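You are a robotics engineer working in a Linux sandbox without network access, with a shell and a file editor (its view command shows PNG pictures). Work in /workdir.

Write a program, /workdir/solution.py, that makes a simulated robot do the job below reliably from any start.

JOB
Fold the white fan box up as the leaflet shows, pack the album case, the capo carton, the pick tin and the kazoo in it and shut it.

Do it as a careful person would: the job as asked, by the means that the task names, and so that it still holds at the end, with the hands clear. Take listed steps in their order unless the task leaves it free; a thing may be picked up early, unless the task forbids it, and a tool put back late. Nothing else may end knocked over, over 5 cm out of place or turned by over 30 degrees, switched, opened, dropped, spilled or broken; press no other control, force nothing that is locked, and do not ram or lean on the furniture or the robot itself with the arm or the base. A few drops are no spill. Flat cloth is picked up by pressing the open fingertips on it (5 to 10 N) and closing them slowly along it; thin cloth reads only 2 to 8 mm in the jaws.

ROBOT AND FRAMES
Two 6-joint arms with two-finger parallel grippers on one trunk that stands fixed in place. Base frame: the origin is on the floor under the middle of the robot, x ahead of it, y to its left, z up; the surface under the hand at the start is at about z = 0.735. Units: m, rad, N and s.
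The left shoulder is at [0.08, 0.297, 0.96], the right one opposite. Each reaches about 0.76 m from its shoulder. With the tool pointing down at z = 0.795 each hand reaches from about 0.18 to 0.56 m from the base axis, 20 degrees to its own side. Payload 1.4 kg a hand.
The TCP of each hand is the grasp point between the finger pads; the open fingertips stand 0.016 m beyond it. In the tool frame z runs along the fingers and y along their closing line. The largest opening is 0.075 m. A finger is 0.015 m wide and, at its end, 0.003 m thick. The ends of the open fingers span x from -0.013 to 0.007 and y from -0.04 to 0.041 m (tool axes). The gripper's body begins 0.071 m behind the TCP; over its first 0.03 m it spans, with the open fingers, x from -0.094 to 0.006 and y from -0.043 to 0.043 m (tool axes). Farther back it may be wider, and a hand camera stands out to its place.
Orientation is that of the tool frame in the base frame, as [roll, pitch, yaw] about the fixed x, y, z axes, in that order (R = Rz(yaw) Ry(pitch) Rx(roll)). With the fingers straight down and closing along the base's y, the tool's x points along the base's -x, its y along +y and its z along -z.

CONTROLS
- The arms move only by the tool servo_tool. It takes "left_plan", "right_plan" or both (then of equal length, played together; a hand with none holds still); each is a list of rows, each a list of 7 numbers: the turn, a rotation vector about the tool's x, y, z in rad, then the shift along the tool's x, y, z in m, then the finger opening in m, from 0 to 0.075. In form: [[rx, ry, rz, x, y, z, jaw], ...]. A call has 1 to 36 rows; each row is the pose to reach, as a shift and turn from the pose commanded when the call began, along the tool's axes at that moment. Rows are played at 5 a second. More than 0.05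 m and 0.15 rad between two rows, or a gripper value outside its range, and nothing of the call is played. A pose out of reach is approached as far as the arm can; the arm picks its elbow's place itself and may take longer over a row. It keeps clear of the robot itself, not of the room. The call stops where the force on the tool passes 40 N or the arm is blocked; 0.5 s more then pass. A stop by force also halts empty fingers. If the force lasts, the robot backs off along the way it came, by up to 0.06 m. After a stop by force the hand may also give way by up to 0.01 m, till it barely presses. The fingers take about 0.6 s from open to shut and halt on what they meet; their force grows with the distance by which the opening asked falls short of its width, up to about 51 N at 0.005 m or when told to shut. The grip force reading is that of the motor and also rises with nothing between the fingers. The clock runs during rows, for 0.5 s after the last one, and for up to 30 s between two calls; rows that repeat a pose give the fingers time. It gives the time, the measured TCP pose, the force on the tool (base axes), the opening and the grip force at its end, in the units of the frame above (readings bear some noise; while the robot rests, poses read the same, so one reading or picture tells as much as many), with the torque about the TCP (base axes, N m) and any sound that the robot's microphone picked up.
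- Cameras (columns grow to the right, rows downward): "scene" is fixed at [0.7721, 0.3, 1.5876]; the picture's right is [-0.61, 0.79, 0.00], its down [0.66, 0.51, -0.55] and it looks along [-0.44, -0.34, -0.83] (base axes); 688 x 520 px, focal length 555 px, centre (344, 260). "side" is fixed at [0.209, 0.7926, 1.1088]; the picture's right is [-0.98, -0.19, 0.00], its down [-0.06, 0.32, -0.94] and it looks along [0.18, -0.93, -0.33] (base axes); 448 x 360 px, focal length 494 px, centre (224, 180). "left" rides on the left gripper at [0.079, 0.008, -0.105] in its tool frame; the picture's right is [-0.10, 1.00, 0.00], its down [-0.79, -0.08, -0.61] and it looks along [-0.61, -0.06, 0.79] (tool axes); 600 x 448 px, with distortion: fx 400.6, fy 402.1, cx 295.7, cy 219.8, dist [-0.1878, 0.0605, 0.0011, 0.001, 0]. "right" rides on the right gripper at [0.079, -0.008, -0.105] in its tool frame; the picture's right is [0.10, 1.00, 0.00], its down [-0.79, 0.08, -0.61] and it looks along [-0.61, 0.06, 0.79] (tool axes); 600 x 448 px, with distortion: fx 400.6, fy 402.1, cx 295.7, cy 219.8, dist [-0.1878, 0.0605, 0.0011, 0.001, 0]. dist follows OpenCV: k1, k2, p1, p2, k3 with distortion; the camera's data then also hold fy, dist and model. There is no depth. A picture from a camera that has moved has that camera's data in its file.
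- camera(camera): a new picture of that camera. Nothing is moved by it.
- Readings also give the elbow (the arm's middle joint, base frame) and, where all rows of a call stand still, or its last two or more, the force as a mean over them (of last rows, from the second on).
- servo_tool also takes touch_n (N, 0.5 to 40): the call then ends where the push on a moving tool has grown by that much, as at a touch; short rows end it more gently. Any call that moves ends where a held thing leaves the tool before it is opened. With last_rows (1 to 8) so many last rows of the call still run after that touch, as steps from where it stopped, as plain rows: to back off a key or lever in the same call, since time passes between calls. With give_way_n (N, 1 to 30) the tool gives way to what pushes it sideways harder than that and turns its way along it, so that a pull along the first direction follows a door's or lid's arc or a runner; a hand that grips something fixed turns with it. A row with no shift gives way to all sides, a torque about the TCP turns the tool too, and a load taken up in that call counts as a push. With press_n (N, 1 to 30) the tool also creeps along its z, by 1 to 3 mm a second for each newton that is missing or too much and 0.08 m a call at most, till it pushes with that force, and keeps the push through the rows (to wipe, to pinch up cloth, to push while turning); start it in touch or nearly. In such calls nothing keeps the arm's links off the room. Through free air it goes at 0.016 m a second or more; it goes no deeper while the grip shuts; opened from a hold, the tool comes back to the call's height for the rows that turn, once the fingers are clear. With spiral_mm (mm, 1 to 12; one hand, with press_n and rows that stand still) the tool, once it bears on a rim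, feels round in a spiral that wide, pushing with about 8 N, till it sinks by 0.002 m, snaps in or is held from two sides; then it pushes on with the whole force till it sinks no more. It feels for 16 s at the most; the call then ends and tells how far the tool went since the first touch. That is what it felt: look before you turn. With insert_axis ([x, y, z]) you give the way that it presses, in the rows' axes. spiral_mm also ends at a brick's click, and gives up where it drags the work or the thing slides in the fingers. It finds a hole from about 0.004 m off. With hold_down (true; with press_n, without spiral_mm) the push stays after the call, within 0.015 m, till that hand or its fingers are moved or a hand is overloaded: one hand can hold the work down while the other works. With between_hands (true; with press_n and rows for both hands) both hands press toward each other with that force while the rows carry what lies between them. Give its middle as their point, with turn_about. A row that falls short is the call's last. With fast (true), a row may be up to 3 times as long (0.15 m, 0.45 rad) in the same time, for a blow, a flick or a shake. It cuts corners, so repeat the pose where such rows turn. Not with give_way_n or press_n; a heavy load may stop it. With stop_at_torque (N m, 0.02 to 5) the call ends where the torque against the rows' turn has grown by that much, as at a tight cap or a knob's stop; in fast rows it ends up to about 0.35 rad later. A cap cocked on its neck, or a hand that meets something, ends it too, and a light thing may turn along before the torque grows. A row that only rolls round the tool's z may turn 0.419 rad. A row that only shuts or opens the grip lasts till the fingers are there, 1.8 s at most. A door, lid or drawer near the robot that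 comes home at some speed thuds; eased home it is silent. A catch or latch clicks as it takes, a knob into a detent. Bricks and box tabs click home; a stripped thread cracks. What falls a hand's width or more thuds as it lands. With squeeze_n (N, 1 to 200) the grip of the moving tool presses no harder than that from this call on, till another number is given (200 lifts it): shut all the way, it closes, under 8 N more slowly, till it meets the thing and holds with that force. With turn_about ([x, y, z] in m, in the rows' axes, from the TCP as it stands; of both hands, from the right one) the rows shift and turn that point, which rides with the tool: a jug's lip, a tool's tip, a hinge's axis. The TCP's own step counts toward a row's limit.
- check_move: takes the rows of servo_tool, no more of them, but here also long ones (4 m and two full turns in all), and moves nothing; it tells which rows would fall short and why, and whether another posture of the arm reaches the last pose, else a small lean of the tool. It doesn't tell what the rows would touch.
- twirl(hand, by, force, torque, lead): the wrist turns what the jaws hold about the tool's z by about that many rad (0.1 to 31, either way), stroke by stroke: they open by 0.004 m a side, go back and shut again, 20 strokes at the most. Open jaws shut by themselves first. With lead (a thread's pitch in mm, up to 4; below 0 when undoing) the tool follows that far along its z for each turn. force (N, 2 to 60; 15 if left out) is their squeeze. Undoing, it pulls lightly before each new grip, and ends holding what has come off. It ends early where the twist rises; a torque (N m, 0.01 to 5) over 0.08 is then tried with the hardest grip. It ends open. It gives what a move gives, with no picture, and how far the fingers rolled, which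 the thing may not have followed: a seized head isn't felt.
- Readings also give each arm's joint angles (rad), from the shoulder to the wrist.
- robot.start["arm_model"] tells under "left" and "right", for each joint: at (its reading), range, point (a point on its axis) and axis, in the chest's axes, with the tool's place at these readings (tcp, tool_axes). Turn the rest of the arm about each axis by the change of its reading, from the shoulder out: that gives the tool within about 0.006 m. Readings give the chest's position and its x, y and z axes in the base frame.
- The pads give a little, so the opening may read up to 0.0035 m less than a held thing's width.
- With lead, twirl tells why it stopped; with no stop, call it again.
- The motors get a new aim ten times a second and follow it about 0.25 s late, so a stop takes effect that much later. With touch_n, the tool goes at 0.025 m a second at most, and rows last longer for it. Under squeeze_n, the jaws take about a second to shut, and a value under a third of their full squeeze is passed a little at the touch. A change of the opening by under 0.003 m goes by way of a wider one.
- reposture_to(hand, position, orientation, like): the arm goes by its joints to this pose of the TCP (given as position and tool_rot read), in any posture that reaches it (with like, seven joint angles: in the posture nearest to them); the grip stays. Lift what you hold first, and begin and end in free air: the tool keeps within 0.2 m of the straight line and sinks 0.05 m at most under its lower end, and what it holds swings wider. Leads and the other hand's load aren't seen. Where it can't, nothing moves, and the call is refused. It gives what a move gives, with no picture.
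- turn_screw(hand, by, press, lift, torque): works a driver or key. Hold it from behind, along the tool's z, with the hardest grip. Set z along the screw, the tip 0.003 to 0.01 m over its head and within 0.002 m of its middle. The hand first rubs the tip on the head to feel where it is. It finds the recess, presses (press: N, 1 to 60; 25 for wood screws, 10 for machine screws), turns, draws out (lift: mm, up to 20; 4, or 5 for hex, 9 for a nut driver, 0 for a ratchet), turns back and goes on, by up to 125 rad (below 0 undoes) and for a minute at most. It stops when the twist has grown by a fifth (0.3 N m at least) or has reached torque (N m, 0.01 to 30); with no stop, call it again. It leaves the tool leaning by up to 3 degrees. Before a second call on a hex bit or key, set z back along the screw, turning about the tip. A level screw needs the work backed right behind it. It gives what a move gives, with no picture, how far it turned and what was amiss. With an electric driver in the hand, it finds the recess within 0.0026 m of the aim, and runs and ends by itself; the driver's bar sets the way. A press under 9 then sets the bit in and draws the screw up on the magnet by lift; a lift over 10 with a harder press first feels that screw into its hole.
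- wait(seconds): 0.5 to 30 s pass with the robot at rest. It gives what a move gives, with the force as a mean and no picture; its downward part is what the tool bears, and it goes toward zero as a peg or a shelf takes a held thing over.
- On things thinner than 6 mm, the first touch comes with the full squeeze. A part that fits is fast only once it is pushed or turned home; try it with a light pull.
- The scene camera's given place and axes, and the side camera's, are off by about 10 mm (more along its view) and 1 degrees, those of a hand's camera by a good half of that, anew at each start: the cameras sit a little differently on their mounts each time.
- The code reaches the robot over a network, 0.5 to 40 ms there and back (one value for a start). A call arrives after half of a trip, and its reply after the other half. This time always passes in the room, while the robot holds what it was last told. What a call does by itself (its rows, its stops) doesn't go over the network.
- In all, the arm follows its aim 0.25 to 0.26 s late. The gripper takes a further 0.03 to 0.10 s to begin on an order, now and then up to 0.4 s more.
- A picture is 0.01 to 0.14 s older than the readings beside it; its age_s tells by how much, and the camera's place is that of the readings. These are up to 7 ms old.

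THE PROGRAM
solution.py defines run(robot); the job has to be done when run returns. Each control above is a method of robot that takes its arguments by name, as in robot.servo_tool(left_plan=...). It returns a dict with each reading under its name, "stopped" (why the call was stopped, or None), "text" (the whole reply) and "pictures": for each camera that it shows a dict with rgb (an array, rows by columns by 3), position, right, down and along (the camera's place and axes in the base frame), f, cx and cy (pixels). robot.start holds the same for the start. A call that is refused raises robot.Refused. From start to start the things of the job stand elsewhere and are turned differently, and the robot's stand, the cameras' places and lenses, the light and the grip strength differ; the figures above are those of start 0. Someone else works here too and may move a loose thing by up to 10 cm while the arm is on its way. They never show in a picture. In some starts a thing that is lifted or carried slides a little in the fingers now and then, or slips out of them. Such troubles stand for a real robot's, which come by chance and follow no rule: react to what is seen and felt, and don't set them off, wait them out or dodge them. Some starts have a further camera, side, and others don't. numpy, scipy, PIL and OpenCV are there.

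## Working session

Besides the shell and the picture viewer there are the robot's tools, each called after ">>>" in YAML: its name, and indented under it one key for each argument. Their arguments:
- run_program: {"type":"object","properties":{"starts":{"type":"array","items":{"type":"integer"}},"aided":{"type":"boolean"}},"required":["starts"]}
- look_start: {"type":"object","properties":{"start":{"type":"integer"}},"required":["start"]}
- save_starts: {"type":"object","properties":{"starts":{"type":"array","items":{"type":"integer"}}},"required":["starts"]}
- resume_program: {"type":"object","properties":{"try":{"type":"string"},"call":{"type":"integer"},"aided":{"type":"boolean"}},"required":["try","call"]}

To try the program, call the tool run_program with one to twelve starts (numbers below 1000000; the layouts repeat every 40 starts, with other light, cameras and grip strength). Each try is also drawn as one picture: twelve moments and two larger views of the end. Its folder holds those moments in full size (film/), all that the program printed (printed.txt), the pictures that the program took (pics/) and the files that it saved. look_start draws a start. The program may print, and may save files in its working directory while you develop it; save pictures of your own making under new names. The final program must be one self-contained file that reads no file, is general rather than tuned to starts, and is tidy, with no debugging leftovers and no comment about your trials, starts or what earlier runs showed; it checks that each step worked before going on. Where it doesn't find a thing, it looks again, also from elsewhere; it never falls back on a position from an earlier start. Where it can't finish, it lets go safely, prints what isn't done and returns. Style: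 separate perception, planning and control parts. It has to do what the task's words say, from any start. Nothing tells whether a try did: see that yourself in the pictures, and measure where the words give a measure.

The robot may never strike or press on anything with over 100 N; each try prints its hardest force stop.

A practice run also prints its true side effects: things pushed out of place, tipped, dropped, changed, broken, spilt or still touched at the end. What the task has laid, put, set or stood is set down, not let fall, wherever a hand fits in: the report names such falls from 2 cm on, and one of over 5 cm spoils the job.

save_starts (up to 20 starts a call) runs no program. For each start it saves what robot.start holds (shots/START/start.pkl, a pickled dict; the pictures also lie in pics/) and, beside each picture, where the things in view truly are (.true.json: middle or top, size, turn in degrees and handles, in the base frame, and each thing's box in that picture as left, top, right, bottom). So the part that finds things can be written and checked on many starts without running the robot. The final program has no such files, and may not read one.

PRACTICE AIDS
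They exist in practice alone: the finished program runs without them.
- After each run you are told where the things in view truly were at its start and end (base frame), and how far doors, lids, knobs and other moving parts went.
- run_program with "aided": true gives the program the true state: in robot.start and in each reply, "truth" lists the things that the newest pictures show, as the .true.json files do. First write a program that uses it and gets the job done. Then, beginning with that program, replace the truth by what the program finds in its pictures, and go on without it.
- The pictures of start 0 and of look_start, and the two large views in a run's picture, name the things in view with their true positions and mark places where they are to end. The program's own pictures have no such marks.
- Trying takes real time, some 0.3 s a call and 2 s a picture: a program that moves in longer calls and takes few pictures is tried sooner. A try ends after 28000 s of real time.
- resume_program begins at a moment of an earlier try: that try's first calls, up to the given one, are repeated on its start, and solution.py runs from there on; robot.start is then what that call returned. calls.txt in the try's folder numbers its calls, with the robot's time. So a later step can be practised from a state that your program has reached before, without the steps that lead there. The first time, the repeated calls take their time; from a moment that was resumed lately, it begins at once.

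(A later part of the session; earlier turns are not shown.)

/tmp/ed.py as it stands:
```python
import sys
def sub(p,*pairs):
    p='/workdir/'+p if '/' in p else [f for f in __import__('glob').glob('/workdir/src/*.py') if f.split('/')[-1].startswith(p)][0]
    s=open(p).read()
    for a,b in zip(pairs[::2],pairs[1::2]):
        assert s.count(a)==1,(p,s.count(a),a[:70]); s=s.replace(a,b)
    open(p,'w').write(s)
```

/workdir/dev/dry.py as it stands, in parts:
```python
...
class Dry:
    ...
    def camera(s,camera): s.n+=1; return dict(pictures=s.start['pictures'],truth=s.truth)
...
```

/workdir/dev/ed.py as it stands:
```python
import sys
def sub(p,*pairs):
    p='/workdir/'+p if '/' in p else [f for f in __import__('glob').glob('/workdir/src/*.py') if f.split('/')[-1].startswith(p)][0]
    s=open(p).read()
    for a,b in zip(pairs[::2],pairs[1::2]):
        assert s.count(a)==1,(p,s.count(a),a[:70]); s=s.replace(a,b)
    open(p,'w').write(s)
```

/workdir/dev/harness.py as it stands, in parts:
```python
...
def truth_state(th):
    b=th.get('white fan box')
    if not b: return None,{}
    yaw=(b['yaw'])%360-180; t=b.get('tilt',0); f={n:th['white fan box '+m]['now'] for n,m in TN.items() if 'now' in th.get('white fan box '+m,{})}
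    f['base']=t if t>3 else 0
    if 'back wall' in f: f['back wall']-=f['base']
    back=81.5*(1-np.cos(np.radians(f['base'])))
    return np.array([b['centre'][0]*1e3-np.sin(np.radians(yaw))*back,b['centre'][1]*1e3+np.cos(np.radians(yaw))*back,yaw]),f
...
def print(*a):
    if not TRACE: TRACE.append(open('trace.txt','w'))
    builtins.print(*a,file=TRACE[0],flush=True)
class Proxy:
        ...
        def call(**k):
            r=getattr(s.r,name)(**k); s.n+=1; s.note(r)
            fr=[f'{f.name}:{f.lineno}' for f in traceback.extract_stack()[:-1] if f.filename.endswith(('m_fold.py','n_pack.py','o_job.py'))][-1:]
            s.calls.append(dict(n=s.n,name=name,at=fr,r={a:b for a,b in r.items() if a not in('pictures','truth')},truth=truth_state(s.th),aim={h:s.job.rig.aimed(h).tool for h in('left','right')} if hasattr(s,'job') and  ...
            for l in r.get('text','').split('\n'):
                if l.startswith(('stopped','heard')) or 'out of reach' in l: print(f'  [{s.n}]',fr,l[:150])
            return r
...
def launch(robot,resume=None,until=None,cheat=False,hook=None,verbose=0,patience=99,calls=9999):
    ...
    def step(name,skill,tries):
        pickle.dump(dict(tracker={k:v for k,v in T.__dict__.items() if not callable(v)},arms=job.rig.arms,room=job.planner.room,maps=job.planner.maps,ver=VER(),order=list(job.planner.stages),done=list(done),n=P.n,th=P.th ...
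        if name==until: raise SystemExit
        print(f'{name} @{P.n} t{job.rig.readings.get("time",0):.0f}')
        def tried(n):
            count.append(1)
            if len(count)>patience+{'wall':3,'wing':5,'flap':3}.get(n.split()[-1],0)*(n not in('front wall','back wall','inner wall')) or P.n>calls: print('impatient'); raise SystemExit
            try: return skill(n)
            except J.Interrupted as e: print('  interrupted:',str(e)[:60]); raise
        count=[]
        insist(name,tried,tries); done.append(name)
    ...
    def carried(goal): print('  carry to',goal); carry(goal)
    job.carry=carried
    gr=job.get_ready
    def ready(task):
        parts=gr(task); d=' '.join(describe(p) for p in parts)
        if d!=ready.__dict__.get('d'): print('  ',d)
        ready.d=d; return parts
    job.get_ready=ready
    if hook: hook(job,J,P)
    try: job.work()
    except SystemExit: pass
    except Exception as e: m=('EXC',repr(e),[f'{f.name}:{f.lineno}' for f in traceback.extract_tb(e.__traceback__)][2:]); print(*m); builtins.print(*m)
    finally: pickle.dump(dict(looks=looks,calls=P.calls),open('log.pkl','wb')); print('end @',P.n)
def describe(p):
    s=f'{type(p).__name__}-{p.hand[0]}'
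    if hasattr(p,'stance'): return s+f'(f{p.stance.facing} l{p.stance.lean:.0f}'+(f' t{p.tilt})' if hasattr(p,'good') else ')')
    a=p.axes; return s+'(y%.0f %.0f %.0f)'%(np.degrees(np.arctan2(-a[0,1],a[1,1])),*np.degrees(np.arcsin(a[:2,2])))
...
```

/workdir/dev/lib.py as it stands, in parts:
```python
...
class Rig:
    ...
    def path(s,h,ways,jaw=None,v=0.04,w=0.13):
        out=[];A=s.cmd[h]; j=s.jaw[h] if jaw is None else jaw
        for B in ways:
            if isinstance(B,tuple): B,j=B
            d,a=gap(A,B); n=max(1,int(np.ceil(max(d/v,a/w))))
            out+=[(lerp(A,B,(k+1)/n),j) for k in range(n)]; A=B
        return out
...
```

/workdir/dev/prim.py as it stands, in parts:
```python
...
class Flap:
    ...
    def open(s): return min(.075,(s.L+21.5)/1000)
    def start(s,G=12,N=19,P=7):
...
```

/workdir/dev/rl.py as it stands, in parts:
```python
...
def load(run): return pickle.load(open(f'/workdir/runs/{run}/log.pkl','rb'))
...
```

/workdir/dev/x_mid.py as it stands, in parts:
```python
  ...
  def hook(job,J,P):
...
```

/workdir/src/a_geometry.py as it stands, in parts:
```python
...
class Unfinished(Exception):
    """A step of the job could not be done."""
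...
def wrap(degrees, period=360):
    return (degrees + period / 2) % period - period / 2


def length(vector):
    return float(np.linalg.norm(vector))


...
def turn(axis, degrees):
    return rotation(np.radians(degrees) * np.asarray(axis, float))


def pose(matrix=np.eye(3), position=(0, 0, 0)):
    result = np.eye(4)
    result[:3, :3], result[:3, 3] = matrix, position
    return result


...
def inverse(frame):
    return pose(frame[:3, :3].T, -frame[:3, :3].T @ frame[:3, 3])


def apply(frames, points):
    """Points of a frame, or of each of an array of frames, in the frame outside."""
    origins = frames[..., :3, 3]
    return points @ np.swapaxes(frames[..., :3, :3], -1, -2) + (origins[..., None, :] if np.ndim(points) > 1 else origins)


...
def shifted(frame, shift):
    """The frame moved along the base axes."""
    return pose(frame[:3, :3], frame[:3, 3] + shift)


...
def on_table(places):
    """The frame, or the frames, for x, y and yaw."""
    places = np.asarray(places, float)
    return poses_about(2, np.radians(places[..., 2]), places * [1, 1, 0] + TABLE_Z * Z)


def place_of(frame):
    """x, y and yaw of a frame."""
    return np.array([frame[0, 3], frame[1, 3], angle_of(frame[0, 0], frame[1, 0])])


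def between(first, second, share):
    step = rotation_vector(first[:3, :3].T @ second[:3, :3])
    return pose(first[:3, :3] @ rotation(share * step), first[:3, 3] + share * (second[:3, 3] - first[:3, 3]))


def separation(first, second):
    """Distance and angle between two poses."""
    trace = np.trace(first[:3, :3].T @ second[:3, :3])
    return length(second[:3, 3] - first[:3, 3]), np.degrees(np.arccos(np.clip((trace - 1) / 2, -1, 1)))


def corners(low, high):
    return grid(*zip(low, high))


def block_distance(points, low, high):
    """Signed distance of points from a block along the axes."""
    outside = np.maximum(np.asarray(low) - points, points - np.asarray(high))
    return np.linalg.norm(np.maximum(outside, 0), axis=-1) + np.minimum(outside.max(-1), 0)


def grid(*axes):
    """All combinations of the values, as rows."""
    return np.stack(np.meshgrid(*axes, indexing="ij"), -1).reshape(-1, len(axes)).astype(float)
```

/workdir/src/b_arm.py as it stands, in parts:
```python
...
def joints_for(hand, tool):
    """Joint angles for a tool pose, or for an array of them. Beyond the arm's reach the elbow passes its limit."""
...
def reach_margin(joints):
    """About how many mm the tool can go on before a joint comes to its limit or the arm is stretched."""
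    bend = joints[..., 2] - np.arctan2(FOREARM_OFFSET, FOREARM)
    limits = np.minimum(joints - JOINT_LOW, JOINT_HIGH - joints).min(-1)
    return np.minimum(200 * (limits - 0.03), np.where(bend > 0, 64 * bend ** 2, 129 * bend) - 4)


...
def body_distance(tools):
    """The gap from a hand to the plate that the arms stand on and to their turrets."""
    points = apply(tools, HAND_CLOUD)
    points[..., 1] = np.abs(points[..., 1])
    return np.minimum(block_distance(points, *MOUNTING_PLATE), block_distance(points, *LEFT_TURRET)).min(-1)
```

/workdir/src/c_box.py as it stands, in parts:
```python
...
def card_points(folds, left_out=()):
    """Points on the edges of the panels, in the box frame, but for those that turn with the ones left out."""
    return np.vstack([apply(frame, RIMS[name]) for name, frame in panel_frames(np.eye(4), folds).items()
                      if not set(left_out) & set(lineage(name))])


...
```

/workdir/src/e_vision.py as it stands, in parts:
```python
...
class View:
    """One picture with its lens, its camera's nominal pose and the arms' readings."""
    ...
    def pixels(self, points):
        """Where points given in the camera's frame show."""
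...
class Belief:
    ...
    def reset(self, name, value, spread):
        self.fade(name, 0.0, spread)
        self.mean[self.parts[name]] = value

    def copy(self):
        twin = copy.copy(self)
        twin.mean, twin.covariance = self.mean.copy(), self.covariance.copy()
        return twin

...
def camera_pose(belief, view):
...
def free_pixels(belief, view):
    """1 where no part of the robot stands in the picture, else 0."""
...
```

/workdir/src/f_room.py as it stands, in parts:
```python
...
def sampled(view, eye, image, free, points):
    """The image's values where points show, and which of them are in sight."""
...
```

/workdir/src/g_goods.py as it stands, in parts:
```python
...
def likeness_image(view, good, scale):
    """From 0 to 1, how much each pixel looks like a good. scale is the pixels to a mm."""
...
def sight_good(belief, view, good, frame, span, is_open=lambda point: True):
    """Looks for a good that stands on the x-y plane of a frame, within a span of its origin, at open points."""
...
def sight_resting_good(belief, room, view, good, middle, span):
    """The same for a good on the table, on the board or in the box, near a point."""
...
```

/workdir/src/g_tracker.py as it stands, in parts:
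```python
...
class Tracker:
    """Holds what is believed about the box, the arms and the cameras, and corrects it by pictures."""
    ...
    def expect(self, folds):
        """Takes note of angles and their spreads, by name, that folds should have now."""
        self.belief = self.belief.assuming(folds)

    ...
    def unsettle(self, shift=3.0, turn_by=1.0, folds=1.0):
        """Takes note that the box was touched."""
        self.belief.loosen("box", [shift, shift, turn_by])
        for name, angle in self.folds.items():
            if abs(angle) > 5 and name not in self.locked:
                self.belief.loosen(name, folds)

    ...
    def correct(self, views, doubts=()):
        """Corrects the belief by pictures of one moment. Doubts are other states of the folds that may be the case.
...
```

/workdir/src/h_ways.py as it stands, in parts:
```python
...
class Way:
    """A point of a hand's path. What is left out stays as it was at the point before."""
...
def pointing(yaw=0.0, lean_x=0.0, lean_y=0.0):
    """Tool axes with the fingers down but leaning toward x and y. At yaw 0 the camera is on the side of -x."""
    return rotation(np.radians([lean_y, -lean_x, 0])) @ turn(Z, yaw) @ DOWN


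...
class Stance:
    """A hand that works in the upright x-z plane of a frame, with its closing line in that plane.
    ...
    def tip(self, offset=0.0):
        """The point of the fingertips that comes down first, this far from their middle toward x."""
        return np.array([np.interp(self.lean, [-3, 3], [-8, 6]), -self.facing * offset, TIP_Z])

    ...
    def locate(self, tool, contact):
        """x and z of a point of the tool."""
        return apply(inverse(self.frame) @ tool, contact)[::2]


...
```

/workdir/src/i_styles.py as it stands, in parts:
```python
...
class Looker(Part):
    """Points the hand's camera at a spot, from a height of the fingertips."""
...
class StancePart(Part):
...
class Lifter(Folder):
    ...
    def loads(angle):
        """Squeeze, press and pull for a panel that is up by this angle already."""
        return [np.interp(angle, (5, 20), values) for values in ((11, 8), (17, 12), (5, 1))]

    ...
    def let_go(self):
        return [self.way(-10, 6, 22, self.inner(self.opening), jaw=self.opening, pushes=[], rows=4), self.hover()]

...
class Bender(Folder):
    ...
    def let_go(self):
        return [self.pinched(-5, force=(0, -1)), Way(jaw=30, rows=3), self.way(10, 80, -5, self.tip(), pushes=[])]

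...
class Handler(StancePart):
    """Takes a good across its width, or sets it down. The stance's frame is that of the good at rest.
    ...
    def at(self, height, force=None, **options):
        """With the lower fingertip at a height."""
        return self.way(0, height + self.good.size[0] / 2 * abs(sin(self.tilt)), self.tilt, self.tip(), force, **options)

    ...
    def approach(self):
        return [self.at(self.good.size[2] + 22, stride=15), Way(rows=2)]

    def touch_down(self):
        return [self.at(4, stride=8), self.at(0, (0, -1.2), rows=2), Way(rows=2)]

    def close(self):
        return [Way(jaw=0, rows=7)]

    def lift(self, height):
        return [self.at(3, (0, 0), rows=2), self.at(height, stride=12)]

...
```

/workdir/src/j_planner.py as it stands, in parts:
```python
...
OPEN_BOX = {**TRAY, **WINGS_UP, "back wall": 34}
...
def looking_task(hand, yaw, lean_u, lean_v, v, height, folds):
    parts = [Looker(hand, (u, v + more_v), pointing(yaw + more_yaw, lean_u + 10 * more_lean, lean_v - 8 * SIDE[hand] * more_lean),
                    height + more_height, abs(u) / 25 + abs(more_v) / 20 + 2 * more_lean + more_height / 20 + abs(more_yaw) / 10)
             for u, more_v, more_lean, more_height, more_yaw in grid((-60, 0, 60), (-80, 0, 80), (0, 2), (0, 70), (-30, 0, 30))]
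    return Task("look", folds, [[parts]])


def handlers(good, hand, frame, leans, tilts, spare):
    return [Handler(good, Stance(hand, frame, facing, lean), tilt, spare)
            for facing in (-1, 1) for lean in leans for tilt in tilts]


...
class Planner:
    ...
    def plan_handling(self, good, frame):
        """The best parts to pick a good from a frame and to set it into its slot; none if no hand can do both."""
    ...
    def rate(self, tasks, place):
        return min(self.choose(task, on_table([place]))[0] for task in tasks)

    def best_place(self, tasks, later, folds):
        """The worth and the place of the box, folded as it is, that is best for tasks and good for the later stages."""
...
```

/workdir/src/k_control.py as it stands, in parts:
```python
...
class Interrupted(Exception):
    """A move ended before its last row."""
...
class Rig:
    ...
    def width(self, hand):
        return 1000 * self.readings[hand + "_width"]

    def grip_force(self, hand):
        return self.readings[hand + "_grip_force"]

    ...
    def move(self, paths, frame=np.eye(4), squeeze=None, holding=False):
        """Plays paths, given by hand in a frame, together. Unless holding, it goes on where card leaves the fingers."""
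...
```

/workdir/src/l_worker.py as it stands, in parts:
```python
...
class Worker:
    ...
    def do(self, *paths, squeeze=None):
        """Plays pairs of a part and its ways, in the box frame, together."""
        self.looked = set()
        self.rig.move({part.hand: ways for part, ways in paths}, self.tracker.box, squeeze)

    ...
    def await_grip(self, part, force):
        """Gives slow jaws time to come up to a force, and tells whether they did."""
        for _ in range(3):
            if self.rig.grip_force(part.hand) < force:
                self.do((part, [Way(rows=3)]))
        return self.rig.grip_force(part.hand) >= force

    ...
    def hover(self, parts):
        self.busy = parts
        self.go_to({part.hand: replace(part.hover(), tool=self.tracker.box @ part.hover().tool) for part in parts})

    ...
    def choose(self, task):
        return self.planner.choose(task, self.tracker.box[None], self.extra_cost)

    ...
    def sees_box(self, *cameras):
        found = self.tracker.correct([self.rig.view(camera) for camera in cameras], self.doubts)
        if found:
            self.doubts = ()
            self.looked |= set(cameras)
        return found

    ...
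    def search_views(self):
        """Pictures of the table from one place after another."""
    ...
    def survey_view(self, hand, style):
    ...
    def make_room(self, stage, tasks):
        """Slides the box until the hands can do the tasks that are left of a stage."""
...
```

```bash
cd /workdir; cat > src/n_pack.py <<'E'
from l_worker import *
# ======================================================================================================================
# Skills: packing
# ======================================================================================================================

LOW_CARRY, HIGH_CARRY = 45.0, 74.0     # heights of a good's underside over the other goods and over the box's walls


class Packer(Worker):
    def __init__(self, robot):
        super().__init__(robot)
        self.goods = {}       # where each good was last seen
        self.handled = []     # the name of a good for each time that it was reached for

    # ---- Looking

    def note_good(self, good, view, middle, span):
        sighting = sight_resting_good(self.tracker.belief, self.planner.room, view, good, middle, span)
        if sighting:
            self.goods[good.name] = sighting.frame
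        return sighting

    def views_of_goods(self):
        """Pictures from one place after another, each with the middle and the span of the area that it shows."""
        board, box = self.planner.room.board[:3, 3], self.tracker.box[:3, 3]
        for hand, middle in (("left", board), ("left", (board + box) / 2), ("left", box), ("right", box - 150 * Y),
                             ("left", board + 130 * Y), ("left", board - 100 * X), ("left", board + 100 * X)):
            spot = apply(inverse(self.tracker.box), middle)[:2]
            worth, parts = self.choose(looking_task(hand, -20 * SIDE[hand], 20, 0, *spot, 170, OPEN_BOX))
            if worth > 0:
                self.hover(parts)
                yield self.rig.view(hand), middle, 220
        yield from ((view, (board + box) / 2, 380) for view in self.search_views())

    def find_good(self, good):
        for view, middle, span in self.views_of_goods():
            for other in GOODS.values():
                if other.name not in self.goods:
                    self.note_good(other, view, middle, span)
            if good.name in self.goods:
                return
        raise Unfinished(f"the {good.name} can't be found")

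    def is_packed(self, good):
        """Whether a good was last seen in the box, and in its slot unless that has been tried for in vain."""
        if good.name not in self.goods:
            return False
        frame = inverse(self.tracker.box) @ self.goods[good.name]
        points, wanted = apply(frame, good.corners), apply(good.place_in_box, good.corners)
        miss = np.linalg.norm(points[:, None] - wanted, axis=-1).min(1).max()
        return block_distance(points, *PACKING_SPACE).max() < 0 and (miss < 16 or self.handled.count(good.name) > 1)

    def look_at_good(self, picker):
        """The picker for the good as the hand sees it now; None if the good isn't under the hand."""
        good, expected = picker.good, self.goods.pop(picker.good.name)
        sighting = self.note_good(good, self.rig.view(picker.hand), expected[:3, 3], 130)
        if not sighting:
            return None
        seen = picker.over(inverse(self.tracker.box) @ sighting.frame)
        distance, angle = separation(picker.stance.frame, seen.stance.frame)
        return seen if distance < 15 and angle < 12 else None

    def slide_in_hand(self, placer, view):
        """By how much the good that a hand holds lies off the fingers along its length, in the box frame."""
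        held = self.rig.measured(placer.hand) @ inverse(placer.at(0).tool) @ placer.stance.frame
        sighting = sight_good(self.tracker.belief, view, placer.good, held, 30)
        return placer.stance.frame[:3, 1] * (apply(inverse(held), sighting.frame[:3, 3])[1] if sighting else 0.0)

    # ---- Handling

    def holds_good(self, handler):
        return 10 < self.rig.width(handler.hand) < handler.good.size[0] + 9 and self.rig.grip_force(handler.hand) > 5

    def lagging(self, part):
        """How far the fingertips stand beside where they were sent, in the box frame."""
        aimed, measured = (apply(tool, TIP_Z * Z) for tool in (self.rig.aimed(part.hand).tool, self.rig.measured(part.hand)))
        return (aimed - measured) @ self.tracker.box[:3, :3] * [1, 1, 0]

    def get_over(self, good):
        """Brings a hand close over a good. Returns its parts for taking and placing it; none if it's packed already."""
        for _ in range(5):
            if good.name not in self.goods:
                self.find_good(good)
            parts = self.planner.plan_handling(good, self.goods[good.name])
            if not parts:
                del self.goods[good.name]
                break
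            self.hover(parts[:1])
            picker = self.look_at_good(parts[0])
            if self.is_packed(good):
                return ()
            if picker:
                self.do((picker, picker.approach()))
                closer = self.look_at_good(picker)
                if closer:
                    return closer, parts[1]
                self.do((picker, [picker.hover()]))
        raise Interrupted(f"no hand can get at the {good.name}")

    def take_good(self, picker):
        self.handled.append(picker.good.name)
        aimed = picker.moved(self.lagging(picker))
        self.do((aimed, aimed.touch_down()))
        if self.felt(picker, picker.tip())[1] > picker.tip_height + 11:
            raise Interrupted(f"a finger stands on the {picker.good.name}")
        self.do((aimed, aimed.close()), squeeze=picker.SQUEEZE)
        if not self.await_grip(picker, picker.SQUEEZE / 2) or not self.holds_good(picker):
            raise Interrupted(f"the {picker.good.name} isn't between the fingers")
        self.laden = picker.hand

    def carry_good(self, handler, ways):
        self.looked = set()
        self.rig.move({handler.hand: ways}, self.tracker.box, holding=True)
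        if not self.holds_good(handler):
            raise Interrupted(f"the {handler.good.name} has slipped out of the fingers")

    def way_over(self, start, end):
        """A way between two places of a good that stays low, but for where it crosses the box."""
        tools, ways = [handler.at(-handler.stance.frame[2, 3]).tool for handler in (start, end)], []
        for share in np.linspace(0, 1, 3 + int(separation(*tools)[0] / 35)):
            tool = between(*tools, share)
            gap = np.linalg.norm(card_points(self.tracker.folds)[:, :2] - tool[:2, 3], axis=1).min()
            ways.append(Way(shifted(tool, np.interp(gap, (95, 130), (HIGH_CARRY, LOW_CARRY)) * Z), stride=25))
        return [start.at(3, (0, 0), rows=2), replace(ways[0], stride=12), *ways[1:], Way(rows=2)]

    def set_down(self, placer):
        self.carry_good(placer, placer.approach())
        placer = placer.moved(self.lagging(placer))
        self.carry_good(placer, placer.touch_down())
        self.goods[placer.good.name] = self.tracker.box @ placer.stance.frame
        self.laden = None
        self.do((placer, placer.let_go(self.rig.width(placer.hand))))

    def bring_to_box(self, picker, placer):
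        planned = self.tracker.box
        self.carry_good(placer, self.way_over(picker, placer))
        view = self.rig.view(placer.hand)
        slide = self.slide_in_hand(placer, view)
        self.tracker.unsettle(2, 0.7, 0.5)
        if not self.tracker.correct([view]) and not self.sees_box("scene"):
            raise Interrupted("the box isn't in sight")
        if separation(planned, self.tracker.box)[0] > 10:
            self.carry_good(placer, [placer.at(HIGH_CARRY), Way(rows=2)])
        self.set_down(placer.moved(-slide))

    def put_back(self, picker, origin):
        """Sets a good that can't be brought to its slot down where it was taken from."""
        picker = picker.over(inverse(self.tracker.box) @ origin)
        here = inverse(self.tracker.box) @ self.rig.measured(picker.hand)
        self.carry_good(picker, [Way(shifted(here, max(0, HIGH_CARRY + 20 - here[2, 3]) * Z), []), picker.at(HIGH_CARRY)])
        self.set_down(picker)

    def pack(self, name):
        good, names = GOODS[name], list(GOODS)
        self.make_room(name, [self.planner.stages[other][0] for other in names[names.index(name):]])
        parts = self.get_over(good)
        if not parts:
            return True
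        picker, placer = parts
        self.take_good(picker)
        origin = self.goods[name]
        try:
            self.bring_to_box(picker, placer)
        except Interrupted:
            if self.laden and self.holds_good(picker):
                self.put_back(picker, origin)
            raise
        view, expected = self.rig.view(placer.hand), self.goods.pop(name)
        self.tracker.unsettle(3, 1, 0.5)
        self.tracker.correct([view])
        self.note_good(good, view, expected[:3, 3], 100)
        return self.is_packed(good)
E
PYTHONPATH=dev python - <<'E'
from ed import sub
felt='''    def felt(self, part, contact):
        """Where a point of a hand is in the plane of its stance."""
        return part.stance.locate(inverse(self.tracker.box) @ self.rig.measured(part.hand), contact)

'''
sub('m_',felt,'')
sub('l_','    def await_grip(',felt+'    def await_grip(','''"right": ((0, 0, 0, 0, 170), (55, 0, 0, 40, 120), (90, 20, 0, -40, 100), (-50, 0, 0, -220, 130), (15, 10, 25, 0, 110)),
          "left": ((-45, 0, 0, 110, 170), (-95, 0, -10, 60, 130), (-10, 10, -30, 90, 100))}''','''"right": ((0, 0, 0, 0, 170), (55, 0, 0, 40, 120), (90, 20, 0, -40, 100), (-50, 0, 0, -220, 130), (15, 10, 25, 0, 110)),
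          "left": ((-45, 0, 0, 110, 170), (-95, 0, -10, 60, 130), (-10, 10, -30, 90, 100))}''',
'''    def survey_view(self, hand, style):
        worth, parts = self.choose(looking_task(hand, *style, {}))''','''    def survey_view(self, hand, yaw, lean_u, lean_v, v, height):
        worth, parts = self.choose(looking_task(hand, yaw, lean_u, lean_v, (0, v), height, {}))''','self.survey_view(hand, style)','self.survey_view(hand, *style)')
sub('j_','''def looking_task(hand, yaw, lean_u, lean_v, v, height, folds):
    parts = [Looker(hand, (u, v + more_v), pointing(yaw + more_yaw, lean_u + 10 * more_lean, lean_v - 8 * SIDE[hand] * more_lean),
                    height + more_height, abs(u) / 25 + abs(more_v) / 20 + 2 * more_lean + more_height / 20 + abs(more_yaw) / 10)
             for u, more_v, more_lean, more_height, more_yaw in grid((-60, 0, 60), (-80, 0, 80), (0, 2), (0, 70), (-30, 0, 30))]
''','''def looking_task(hand, yaw, lean_u, lean_v, spot, height, folds):
    parts = [Looker(hand, np.add(spot, (u, v)), pointing(yaw + turned, lean_u + 10 * lean, lean_v - 8 * SIDE[hand] * lean),
                    height + rise, abs(u) / 25 + abs(v) / 20 + 2 * lean + rise / 20 + abs(turned) / 10)
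             for u, v, lean, rise, turned in grid((-60, 0, 60), (-80, 0, 80), (0, 2), (0, 70), (-30, 0, 30))]
''')
sub('n_','*spot, 170','spot, 170','''        self.laden = picker.hand
''','','''        self.laden = None
''','','if self.laden and self.holds_good(picker):','if self.holds_good(picker):',
"return 10 < self.rig.width(handler.hand) < handler.good.size[0] + 9 and self.rig.grip_force(handler.hand) > 5",
"return self.rig.arms[handler.hand].jaw < 10 < self.rig.width(handler.hand) < handler.good.size[0] + 9")
sub('i_','''        self.good, self.tilt, self.opening = good, tilt, min(WIDEST, good.size[0] + spare)

    def moved(self, shift):
        """The same with a shift in the box frame."""
        twin = copy.copy(self)
        StancePart.__init__(twin, replace(self.stance, frame=shifted(self.stance.frame, shift)), self.cost)
        return twin
''','''        self.good, self.tilt, self.opening = good, tilt, min(WIDEST, good.size[0] + spare)
        self.tip_height = good.size[0] / 2 * abs(sin(tilt))

    def over(self, frame):
        """The same for the good at another frame, or at that frame turned round."""
        twin, is_turned = copy.copy(self), frame[:3, 0] @ self.stance.frame[:3, 0] < 0
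        StancePart.__init__(twin, replace(self.stance, frame=frame @ pose(turn(Z, 180 * is_turned))), self.cost)
        return twin

    def moved(self, shift):
        return self.over(shifted(self.stance.frame, shift))
''','height + self.good.size[0] / 2 * abs(sin(self.tilt))','height + self.tip_height','''    def lift(self, height):
        return [self.at(3, (0, 0), rows=2), self.at(height, stride=12)]

''','')
E
sed -n '/def resting/,/def width/p' src/k_control.py
cat > dev/t_pack.py <<'E'
"""feasibility of packing at the box places that the dry run ends with"""
import sys,pickle,time,re; sys.path[:0]=['/workdir/src','/workdir/dev']
from o_job import *
from harness import describe
np.set_printoptions(precision=0,suppress=True,linewidth=200)
rooms=pickle.load(open('/workdir/dev/rooms.pkl','rb'))
OFF={'pick tin':(-112,-5),'album case':(-34,-1),'capo carton':(42,2),'kazoo':(112,-4)}
for k in map(int,sys.argv[1:]):
    room,tr=rooms[k]; T=Tracker(); T.belief.reset('box',tr,1); T.expect({n:(a,1) for n,a in OPEN_BOX.items()}); P=Planner(T); P.room=room; t=time.time()
    tasks=[P.stages[n][0] for n in GOODS]
    w,pl=P.best_place(tasks,[P.stages['lid']],T.folds); T.belief.reset('box',pl,1); o=f'{k} board{room.board[:2,3]} box{pl} w{w:.0f} lid{P.rate(P.stages["lid"],pl):.0f}'
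    for n,g in GOODS.items():
        p=P.plan_handling(g,room.board@pose(turn(Z,OFF[n][1]),(OFF[n][0],0,9)))
        o+=' | '+' '.join(describe(x)[8:] for x in p)
    print(o,'t%.0f'%(time.time()-t),flush=True)
E
(python dev/t_pack.py 0 1 2 7 11 12 14 & python dev/t_pack.py 19 25 27 35 36 38 39 & wait) 2>&1 | sort -n
```

```text
    def resting(self, hand, in_step=True):
        tool = tool_reading(self.readings, hand)
        return ArmState(tool, joints_for(hand, tool), min(self.width(hand), WIDEST), in_step=in_step)

    def width(self, hand):
0 board[390. 259.] box[370. -20.   0.] w25 lid22 | l(f-1 l15 t0) l(f-1 l15 t0) | l(f-1 l15 t0) l(f-1 l15 t0) | l(f-1 l15 t0) l(f-1 l15 t0) | l(f-1 l15 t0) l(f-1 l15 t0) t8
1 board[441. 252.] box[370. -20.   0.] w25 lid22 | l(f-1 l15 t0) l(f-1 l15 t0) | l(f-1 l15 t0) l(f-1 l15 t0) | l(f-1 l15 t0) l(f-1 l15 t0) | l(f-1 l15 t6) l(f-1 l15 t0) t9
2 board[540. 220.] box[395. -20.  20.] w25 lid11 | l(f-1 l15 t0) l(f-1 l15 t0) | l(f-1 l15 t12) l(f-1 l15 t0) | l(f-1 l15 t0) l(f-1 l15 t0) | l(f-1 l15 t24) l(f-1 l15 t0) t7
7 board[339. 187.] box[370. -20. -10.] w25 lid20 | l(f-1 l15 t0) l(f-1 l15 t0) | l(f-1 l15 t0) l(f-1 l15 t0) | l(f-1 l29 t-24) l(f-1 l29 t0) | l(f-1 l15 t0) l(f-1 l15 t0) t8
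11 board[340. 270.] box[370. -20.   0.] w25 lid22 | l(f-1 l15 t0) l(f-1 l15 t0) | l(f-1 l15 t0) l(f-1 l15 t0) | l(f1 l29 t-24) l(f-1 l29 t0) | l(f-1 l15 t0) l(f-1 l15 t0) t9
12 board[439.  87.] box[370. -95.   0.] w21 lid22 | l(f-1 l29 t0) l(f-1 l29 t0) | l(f-1 l15 t0) l(f-1 l15 t0) | l(f-1 l15 t0) l(f-1 l15 t0) | l(f-1 l29 t6) l(f-1 l29 t0) t6
14 board[439.  65.] box[ 345. -120.    0.] w21 lid18 | l(f-1 l29 t0) l(f-1 l29 t0) | l(f-1 l0 t6) l(f-1 l0 t0) | l(f-1 l22 t0) l(f-1 l22 t0) | l(f-1 l29 t12) l(f-1 l29 t0) t5
19 board[543.  92.] box[395. -95.  10.] w21 lid23 | l(f-1 l29 t0) l(f-1 l29 t0) | l(f-1 l15 t18) l(f-1 l15 t0) | l(f-1 l22 t0) l(f-1 l22 t0) | l(f-1 l29 t36) l(f-1 l29 t0) t4
25 board[391. 241.] box[370. -20. -10.] w25 lid20 | l(f-1 l15 t0) l(f-1 l15 t0) | l(f-1 l15 t0) l(f-1 l15 t0) | l(f-1 l15 t0) l(f-1 l15 t0) | l(f-1 l15 t0) l(f-1 l15 t0) t9
27 board[440.  70.] box[ 345. -120.    0.] w21 lid18 | l(f-1 l29 t0) l(f-1 l29 t0) | l(f-1 l0 t6) l(f-1 l0 t0) | l(f-1 l22 t0) l(f-1 l22 t0) | l(f-1 l29 t12) l(f-1 l29 t0) t5
35 board[542. 195.] box[395. -20.   0.] w23 lid25 | l(f-1 l15 t0) l(f-1 l15 t0) | l(f-1 l29 t6) l(f-1 l29 t0) | l(f-1 l15 t0) l(f-1 l15 t0) | l(f-1 l22 t24) l(f-1 l22 t0) t7
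36 board[490. 170.] box[370. -20. -10.] w25 lid20 | l(f-1 l15 t0) l(f-1 l15 t0) | l(f-1 l15 t0) l(f-1 l15 t0) | l(f-1 l15 t0) l(f-1 l15 t0) | l(f-1 l15 t18) l(f-1 l15 t0) t7
38 board[392.  76.] box[ 345. -120.    0.] w21 lid18 | l(f-1 l29 t0) l(f-1 l29 t0) | l(f-1 l0 t0) l(f-1 l0 t0) | l(f-1 l22 t0) l(f-1 l22 t0) | l(f-1 l29 t0) l(f-1 l29 t0) t5
39 board[340. 170.] box[370. -20.   0.] w25 lid22 | l(f-1 l15 t0) l(f-1 l15 t0) | l(f-1 l15 t0) l(f-1 l15 t0) | l(f1 l15 t-30) l(f-1 l15 t0) | l(f-1 l15 t0) l(f-1 l15 t0) t8
```

```bash
cd /workdir; PYTHONPATH=dev python - <<'E'
from ed import sub
sub('n_',"return self.rig.arms[handler.hand].jaw < 10 < self.rig.width(handler.hand) < handler.good.size[0] + 9","return 10 < self.rig.width(handler.hand) < handler.good.size[0] + 9 and self.rig.grip_force(handler.hand) > 5",
"* Z), []), picker.at","* Z), [], 0), picker.at")
E
cat > dev/t_tin.py <<'E'
import sys,pickle,time,re; sys.path[:0]=['/workdir/src','/workdir/dev']
from o_job import *
np.set_printoptions(precision=0,suppress=True,linewidth=200)
rooms=pickle.load(open('/workdir/dev/rooms.pkl','rb'))
g=GOODS['pick tin']
for k in (7,11,15,26,39):
    room,tr=rooms[k]; F=room.board@pose(turn(Z,-5),(-112,0,9)); print(k,F[:2,3])
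    for facing in(-1,1):
      for lean in(0,15,29):
        o=f'  f{facing} l{lean}'
        for t in(0,-6,-12,-16):
            h=Handler(g,Stance('left',F,facing,lean),t,20); M=np.array([h.at(z).tool for z in(0,40,100)])
            o+=f' t{t}: {body_distance(M).min():.0f} {reach_margin(joints_for("left",M)).min():.0f} |'
        if facing<0 or k==11: print(o)
E
python dev/t_tin.py
```

```text
7 [227. 177.]
  f-1 l0 t0: 2 104 | t-6: 12 120 | t-12: 13 103 | t-16: 14 91 |
  f-1 l15 t0: 2 73 | t-6: 11 92 | t-12: 14 112 | t-16: 15 110 |
  f-1 l29 t0: 2 49 | t-6: 11 70 | t-12: 14 91 | t-16: 15 105 |
11 [228. 270.]
  f-1 l0 t0: -5 58 | t-6: 4 79 | t-12: 14 98 | t-16: 14 86 |
  f-1 l15 t0: -3 51 | t-6: 9 73 | t-12: 14 94 | t-16: 15 83 |
  f-1 l29 t0: 2 52 | t-6: 13 57 | t-12: 14 61 | t-16: 15 63 |
  f1 l0 t0: 3 52 | t-6: 12 74 | t-12: 14 95 | t-16: 15 85 |
  f1 l15 t0: 1 54 | t-6: 10 75 | t-12: 15 78 | t-16: 16 76 |
  f1 l29 t0: -2 15 | t-6: 8 23 | t-12: 16 31 | t-16: 17 36 |
15 [229. 139.]
  f-1 l0 t0: -2 127 | t-6: 7 119 | t-12: 15 100 | t-16: 15 87 |
  f-1 l15 t0: -1 93 | t-6: 11 112 | t-12: 15 126 | t-16: 16 112 |
  f-1 l29 t0: 3 64 | t-6: 14 85 | t-12: 15 106 | t-16: 16 120 |
26 [228. 220.]
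  f-1 l0 t0: -5 79 | t-6: 4 98 | t-12: 14 100 | t-16: 14 88 |
  f-1 l15 t0: -3 59 | t-6: 9 81 | t-12: 14 102 | t-16: 15 94 |
  f-1 l29 t0: 2 51 | t-6: 13 73 | t-12: 14 95 | t-16: 15 93 |
39 [228. 170.]
  f-1 l0 t0: -5 106 | t-6: 4 119 | t-12: 14 101 | t-16: 14 88 |
  f-1 l15 t0: -3 77 | t-6: 9 98 | t-12: 14 118 | t-16: 15 106 |
  f-1 l29 t0: 2 56 | t-6: 13 78 | t-12: 14 99 | t-16: 15 114 |
```

```bash
cd /workdir; PYTHONPATH=dev python - <<'E'
from ed import sub
sub('i_','''        """With the lower fingertip at a height."""
        return self.way(0, height''','''        """With the lower fingertip at a height. Above the goods, the way runs along the fingers."""
        return self.way(-max(0, height - 25) * sin(self.tilt), height''')
sub('j_','''for lean in leans for tilt in tilts]''','''for lean in leans for tilt in tilts if good.size[0] * abs(sin(tilt)) < good.size[2] - 2.5]''')
sub('dev/harness.py',"for k in('goods',)","for k in('goods','handled')","    if hook: hook(job,J,P)",'''    ng=job.note_good
    def noted(good,view,middle,span):
        s=ng(good,view,middle,span); t=P.th.get(good.name); o=''
        if s and t: o=f" e{np.r_[s.frame[:2,3]-np.array(t['centre'][:2])*1e3,J.wrap(J.place_of(s.frame)[2]-t['yaw']-90,180)].round().astype(int)}"
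        tb=truth_state(P.th)[0]
        if t and tb is not None:
            q=J.apply(J.inverse(J.on_table(tb)),np.array(t['centre'])*1e3)
            if np.abs(q[:2]).max()<100: o+=f" inbox{np.r_[q,J.wrap(t['yaw']+90-tb[2]+45,180)-45].round().astype(int)} tilt{t.get('tilt')}"
        looks.append(dict(n=P.n,good=good.name,tracker=pickle.dumps({k:v for k,v in T.__dict__.items() if not callable(v)}),views=[(view.camera,view.src)],middle=middle,span=span,th=dict(P.th)))
        if verbose or not s or 'inbox' in o or (t and np.abs(s.frame[:2,3]-np.array(t['centre'][:2])*1e3).max()>12): print(f" [{P.n}] {view.camera[0]} {good.name[:4]} "+(f"{s.score:.2f}"+o if s else 'unseen'+o))
        return s
    job.note_good=noted
    ph=job.planner.plan_handling
    def planned(good,frame):
        parts=ph(good,frame); print('  ',' '.join(describe(p)[8:] for p in parts)); return parts
    job.planner.plan_handling=planned
    sl=job.slide_in_hand
    def slid(placer,view):
        r=sl(placer,view); print(f'   slide{r[:2]} width {job.rig.width(placer.hand):.1f}'); return r
    job.slide_in_hand=slid
    if hook: hook(job,J,P)''')
E
cat > solution.py <<'E'
import sys; sys.path.insert(0,'/workdir/dev'); import harness
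def run(robot): harness.launch(robot, patience=2, resume='/workdir/runs/085_start0/lid.pkl', verbose=1)
E
```

```text
(no output)
```

>>> resume_program:
  try: "085_start0"
  call: 310
  aided: true

```text
start 0: the program ran to its end; ended at 918 s after 30 calls; force stops 0; side effects: none; picture: runs/088_start0/film.png
truly, at the start (base frame, m): white fan box middle [0.335, -0.064, 0.736], turned -172.0 degrees; album case middle [0.357, 0.255, 0.754], turned -84.0 degrees; white fan box inside top [0.335, -0.066, 0.738], turned -172.0 degrees; capo carton middle [0.432, 0.265, 0.755], turned -81.0 degrees; pick tin middle [0.279, 0.245, 0.753], turned -87.0 degrees; kazoo middle [0.501, 0.274, 0.756], turned -86.0 degrees; white fan box right side middle [0.218, -0.081, 0.736], turned to 0.0 degrees (shut 90.0, open 0.0); white fan box front wall middle [0.32, 0.043, 0.736], turned to -0.0 degrees (shut 90.0, open 0.0); white fan box right front ear middle [0.203, 0.026, 0.736], turned to -0.0 degrees (shut 90.0, open 0.0); white fan box wall top middle [0.316, 0.073, 0.736], turned to -0.0 degrees (shut 90.0, open 0.0); white fan box inner wall middle [0.312, 0.102, 0.736], turned to 0.0 degrees (shut 90.0, open 0.0); white fan box right back ear middle [0.233, -0.187, 0.736], turned to 0.0 degrees (shut 90.0, open 0.0); white fan box back wall middle [0.35, -0.171, 0.736], turned to -0.0 degrees (shut 90.0, open 0.0); white fan box left side middle [0.452, -0.048, 0.736], turned to 0.0 degrees (shut 90.0, open 0.0); white fan box left front ear middle [0.437, 0.059, 0.736], turned to -0.0 degrees (shut 90.0, open 0.0); goods board middle [0.39, 0.259, 0.739], turned -82.0 degrees
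truly, at the end (base frame, m): white fan box middle [0.403, -0.099, 0.736], turned -172.0 degrees; album case middle [0.357, 0.255, 0.754], turned -84.0 degrees; white fan box inside top [0.403, -0.101, 0.738], turned -172.0 degrees; capo carton middle [0.432, 0.265, 0.755], turned -81.0 degrees; pick tin middle [0.279, 0.245, 0.753], turned -87.0 degrees; kazoo middle [0.501, 0.274, 0.756], turned -86.0 degrees; goods board middle [0.39, 0.259, 0.739], turned -82.0 degrees; white fan box right lid wing middle [0.341, -0.295, 0.822], turned to 88.1 degrees (shut 90.0, open 0.0); white fan box lid flap middle [0.438, -0.353, 0.863], turned to 66.7 degrees (shut 90.0, open 0.0); white fan box lid middle [0.429, -0.29, 0.802], turned to -0.1 degrees (shut 90.0, open 0.0); white fan box right back ear middle [0.352, -0.188, 0.764], turned to 83.1 degrees (shut 90.0, open 0.0); white fan box left lid wing middle [0.514, -0.271, 0.822], turned to 92.3 degrees (shut 90.0, open 0.0); white fan box wall top middle [0.392, -0.021, 0.79], turned to 81.7 degrees (shut 90.0, open 0.0); white fan box front wall middle [0.391, -0.018, 0.763], turned to 89.5 degrees (shut 90.0, open 0.0); white fan box inner wall middle [0.392, -0.025, 0.764], turned to 97.5 degrees (shut 90.0, open 0.0); white fan box back wall middle [0.417, -0.202, 0.75], turned to 30.6 degrees (shut 90.0, open 0.0)
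truly, parts that move: white fan box right side turns from 90 (shut) to 0 (open) degrees: 0 at the start, 0 to 88.7 on the way, 88.7 at the end; white fan box front wall turns from 90 (shut) to 0 (open) degrees: -0 at the start, -0 to 89.5 on the way, 89.5 at the end; white fan box right front ear turns from 90 (shut) to 0 (open) degrees: -0 at the start, -0 to 89.6 on the way, 89.6 at the end; white fan box wall top turns from 90 (shut) to 0 (open) degrees: -0 at the start, -0 to 81.7 on the way, 81.7 at the end; white fan box inner wall turns from 90 (shut) to 0 (open) degrees: 0 at the start, 0 to 97.5 on the way, 97.5 at the end; white fan box right back ear turns from 90 (shut) to 0 (open) degrees: 0 at the start, 0 to 83.1 on the way, 83.1 at the end; white fan box back wall turns from 90 (shut) to 0 (open) degrees: -0 at the start, -0 to 30.6 on the way, 30.6 at the end; white fan box left side turns from 90 (shut) to 0 (open) degrees: 0 at the start, 0 to 88.8 on the way, 88.8 at the end
```

```bash
cd /workdir; R=$(ls runs | tail -1); echo $R; cat runs/$R/trace.txt
```

```text
088_start0
album case @310 t858
 [312] l albu 0.91 e[-4 -6 -4]
 [312] l capo 0.67 e[12  4 -2]
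 [312] l pick 0.56 e[367   3 -89]
 [312] l kazo 0.52 e[3 1 1]
   l(f-1 l29 t0) l(f-1 l29 t0)
 [314] l albu 0.50 e[ -4 -15  72]
   l(f-1 l22 t0) l(f-1 l22 t12)
 [316] l albu 0.80 e[ -1  -2 -11]
   l(f-1 l29 t0) l(f-1 l29 t0)
 [318] l albu 0.56 e[ -6 -12  16]
   l(f-1 l29 t0) l(f-1 l29 t0)
 [320] l albu 0.48 e[ -3 -18 -74]
   l(f-1 l21 t0) l(f-1 l29 t0)
 [322] l albu 0.97 e[-5  3  1]
  interrupted: no hand can get at the album case
 [326] sc+l+r box [400 -98   9] e[-2.6  1.   0.8] FW=89/90 WT=84/82 IW=99/98 BW=31/31 F=65/67 FS=91/89 ffe=85/90 fbe=81/83 fw=90/92 NS=87/89 nfe=84/90 nbe=81/83 nw=86/88
   l(f-1 l29 t0) l(f-1 l29 t0)
 [328] l albu 0.61 e[ -5 -10  15]
   l(f-1 l29 t0) l(f-1 l29 t0)
 [330] l albu 0.49 e[ -3 -18 -74]
   l(f-1 l21 t0) l(f-1 l29 t0)
 [332] l albu 0.97 e[-5  3  1]
   l(f-1 l29 t0) l(f-1 l29 t0)
 [334] l albu 0.61 e[ -4 -10  16]
   l(f-1 l29 t0) l(f-1 l29 t0)
 [336] l albu 0.48 e[ -3 -18 -73]
  interrupted: no hand can get at the album case
 [340] sc+l+r box [400 -98   9] e[-2.7  1.3  0.9] 
impatient
end @ 340
```

```bash
cd /workdir; cat > dev/rg.py <<'E'
"""replay looks at goods: rg.py run call..."""
import sys,pickle,glob; sys.path[:0]=['/workdir/src','/workdir/dev']; sys.dont_write_bytecode=True
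from o_job import *
np.set_printoptions(precision=0,suppress=True,linewidth=200)
run=glob.glob(f'/workdir/runs/{sys.argv[1]}*')[0]; L=pickle.load(open(run+'/log.pkl','rb'))['looks']; room=pickle.load(open(sorted(p for p in glob.glob(run+'/*.pkl') if 'log' not in p)[0],'rb'))['room']
cols=[]
for a in sys.argv[2:]:
    n,_,nm=a.partition(':')
    l=[l for l in L if l['n']==int(n) and 'good' in l and l['good'].startswith(nm)][0]; B=pickle.loads(l['tracker'])['belief']; cam,(pic,rd)=l['views'][0]
    v=View(cam,dict(pic,rgb=cv2.imdecode(pic['rgb'],1)),rd); g=GOODS[l['good']]; eye=camera_pose(B,v)
    s=sight_resting_good(B,room,v,g,l['middle'],l['span']); im=v.rgb.copy()
    lk=likeness_image(v,g,v.focal[0]/length(eye[:3,3]-l['middle']))
    if s:
        t=l['th'][g.name]; print(a,round(s.score,2),np.r_[s.frame[:2,3]-np.array(t['centre'][:2])*1e3,wrap(place_of(s.frame)[2]-t['yaw']-90,180)])
        cv2.polylines(im,[v.pixels(apply(inverse(eye)@s.frame,g.corners[[1,3,7,5]])).astype(np.int32)],True,(255,0,255))
    cols.append(np.vstack([cv2.resize(x,(400,300)) for x in(im,np.dstack([(lk*255).astype(np.uint8)]*3))]))
cv2.imwrite('/workdir/dev/v/a.png',np.hstack(cols)[...,::-1])
E
python dev/rg.py 088 312:p 314 316 320
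```

```text
312:p 0.56 [367.   3. -89.]
314 0.5 [ -4. -15.  72.]
316 0.8 [ -1.  -2. -11.]
320 0.48 [ -3. -18. -74.]
```

View /workdir/dev/v/a.png

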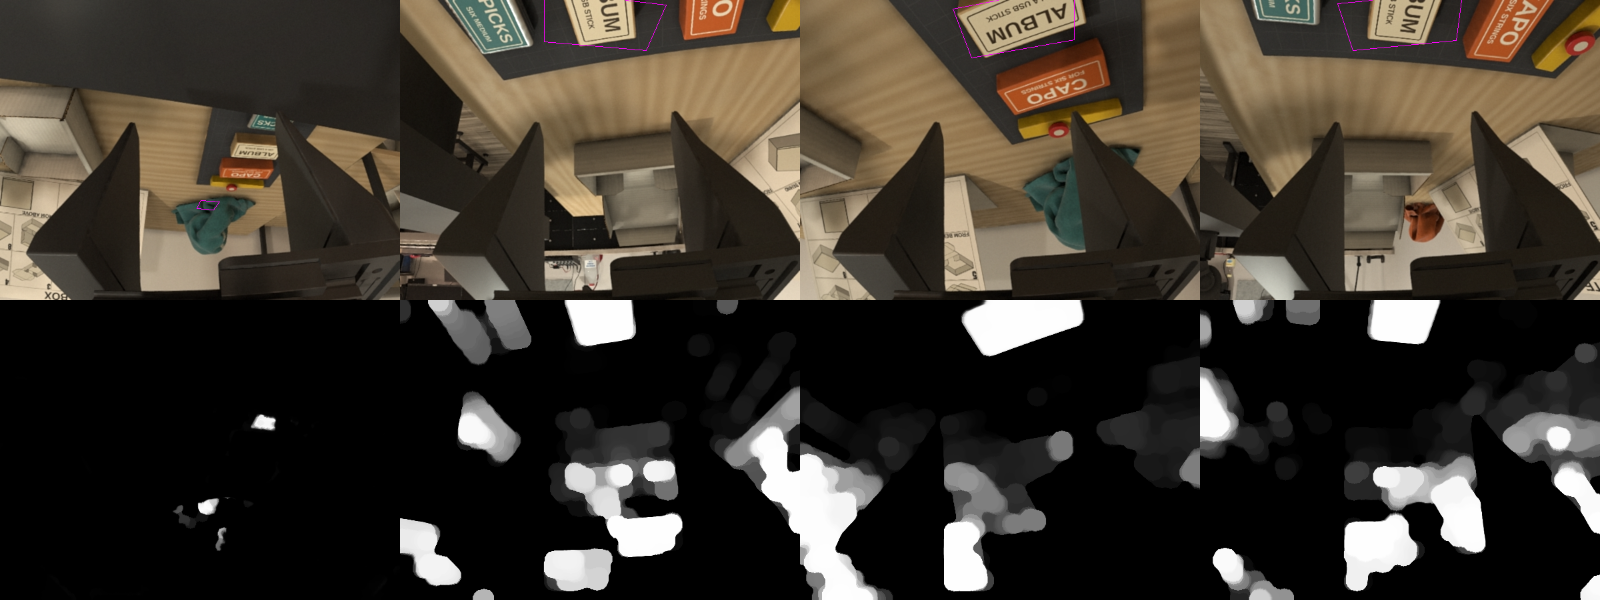

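```bash
cd /workdir; PYTHONPATH=dev python - <<'E'
from ed import sub
sub('i_','''        """With the lower fingertip at a height. Above the goods, the way runs along the fingers."""
        return self.way(-max(0, height - 25) * sin(self.tilt), height + self.tip_height, self.tilt, self.tip(), force, **options)

    def hover(self):
        return self.at(100, jaw=self.opening, pushes=[])

    def approach(self):
        return [self.at(self.good.size[2] + 22, stride=15), Way(rows=2)]
''','''        """With the lower fingertip at a height."""
        return self.way(0, height + self.tip_height, self.tilt, self.tip(), force, **options)

    def in_view(self, height, **options):
        """At a height, and so far back that the camera sees the good."""
        way = self.at(height, **options)
        return replace(way, tool=shifted(way.tool, (height - 22) * (way.tool[:3, :3] @ [0.35, 0, -1]) * [1, 1, 0]))

    def hover(self):
        return self.in_view(100, jaw=self.opening, pushes=[])

    def approach(self):
        return [self.in_view(42, stride=15), Way(rows=2)]
''','self.at(30, stride=8), self.at(100)]','self.at(30, stride=8), self.at(65), self.in_view(110)]',
"        return [self.hover(), self.at(0, (0, -1.2))]","        return [self.hover(), self.at(70), self.at(0, (0, -1.2))]")
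sub('n_','self.carry_good(placer, placer.approach())','self.carry_good(placer, [placer.at(36, stride=12), Way(rows=2)])','-20 * SIDE[hand], 20, 0,','-20 * SIDE[hand], -10, 0,')
sub('e_','def free_pixels(belief, view):\n    """1 where no part of the robot stands in the picture, else 0."""','def free_pixels(belief, view, margin=None):\n    """1 where no part of the robot stands in the picture, within a margin of pixels, else 0."""',
'''    rim = 21 if view.camera in HANDS else 11
    return cv2.erode(mask, np.ones((rim, rim)))''','''    margin = margin or (10 if view.camera in HANDS else 5)
    return cv2.erode(mask, np.ones((2 * margin + 1,) * 2))''')
sub('g_go','''    values, seen = sampled(view, eye, likeness, np.ones_like(likeness), apply(frame, cells))
    seen_free = sampled(view, eye, likeness, free_pixels(belief, view), apply(frame, cells))[1]
''','''    values, seen = sampled(view, eye, likeness, free_pixels(belief, view, 2), apply(frame, cells))
''','seen_free[near]','seen[near]')
sub('d_','18, 0.25,','18, 0.3,')
E
```

```text
(no output)
```

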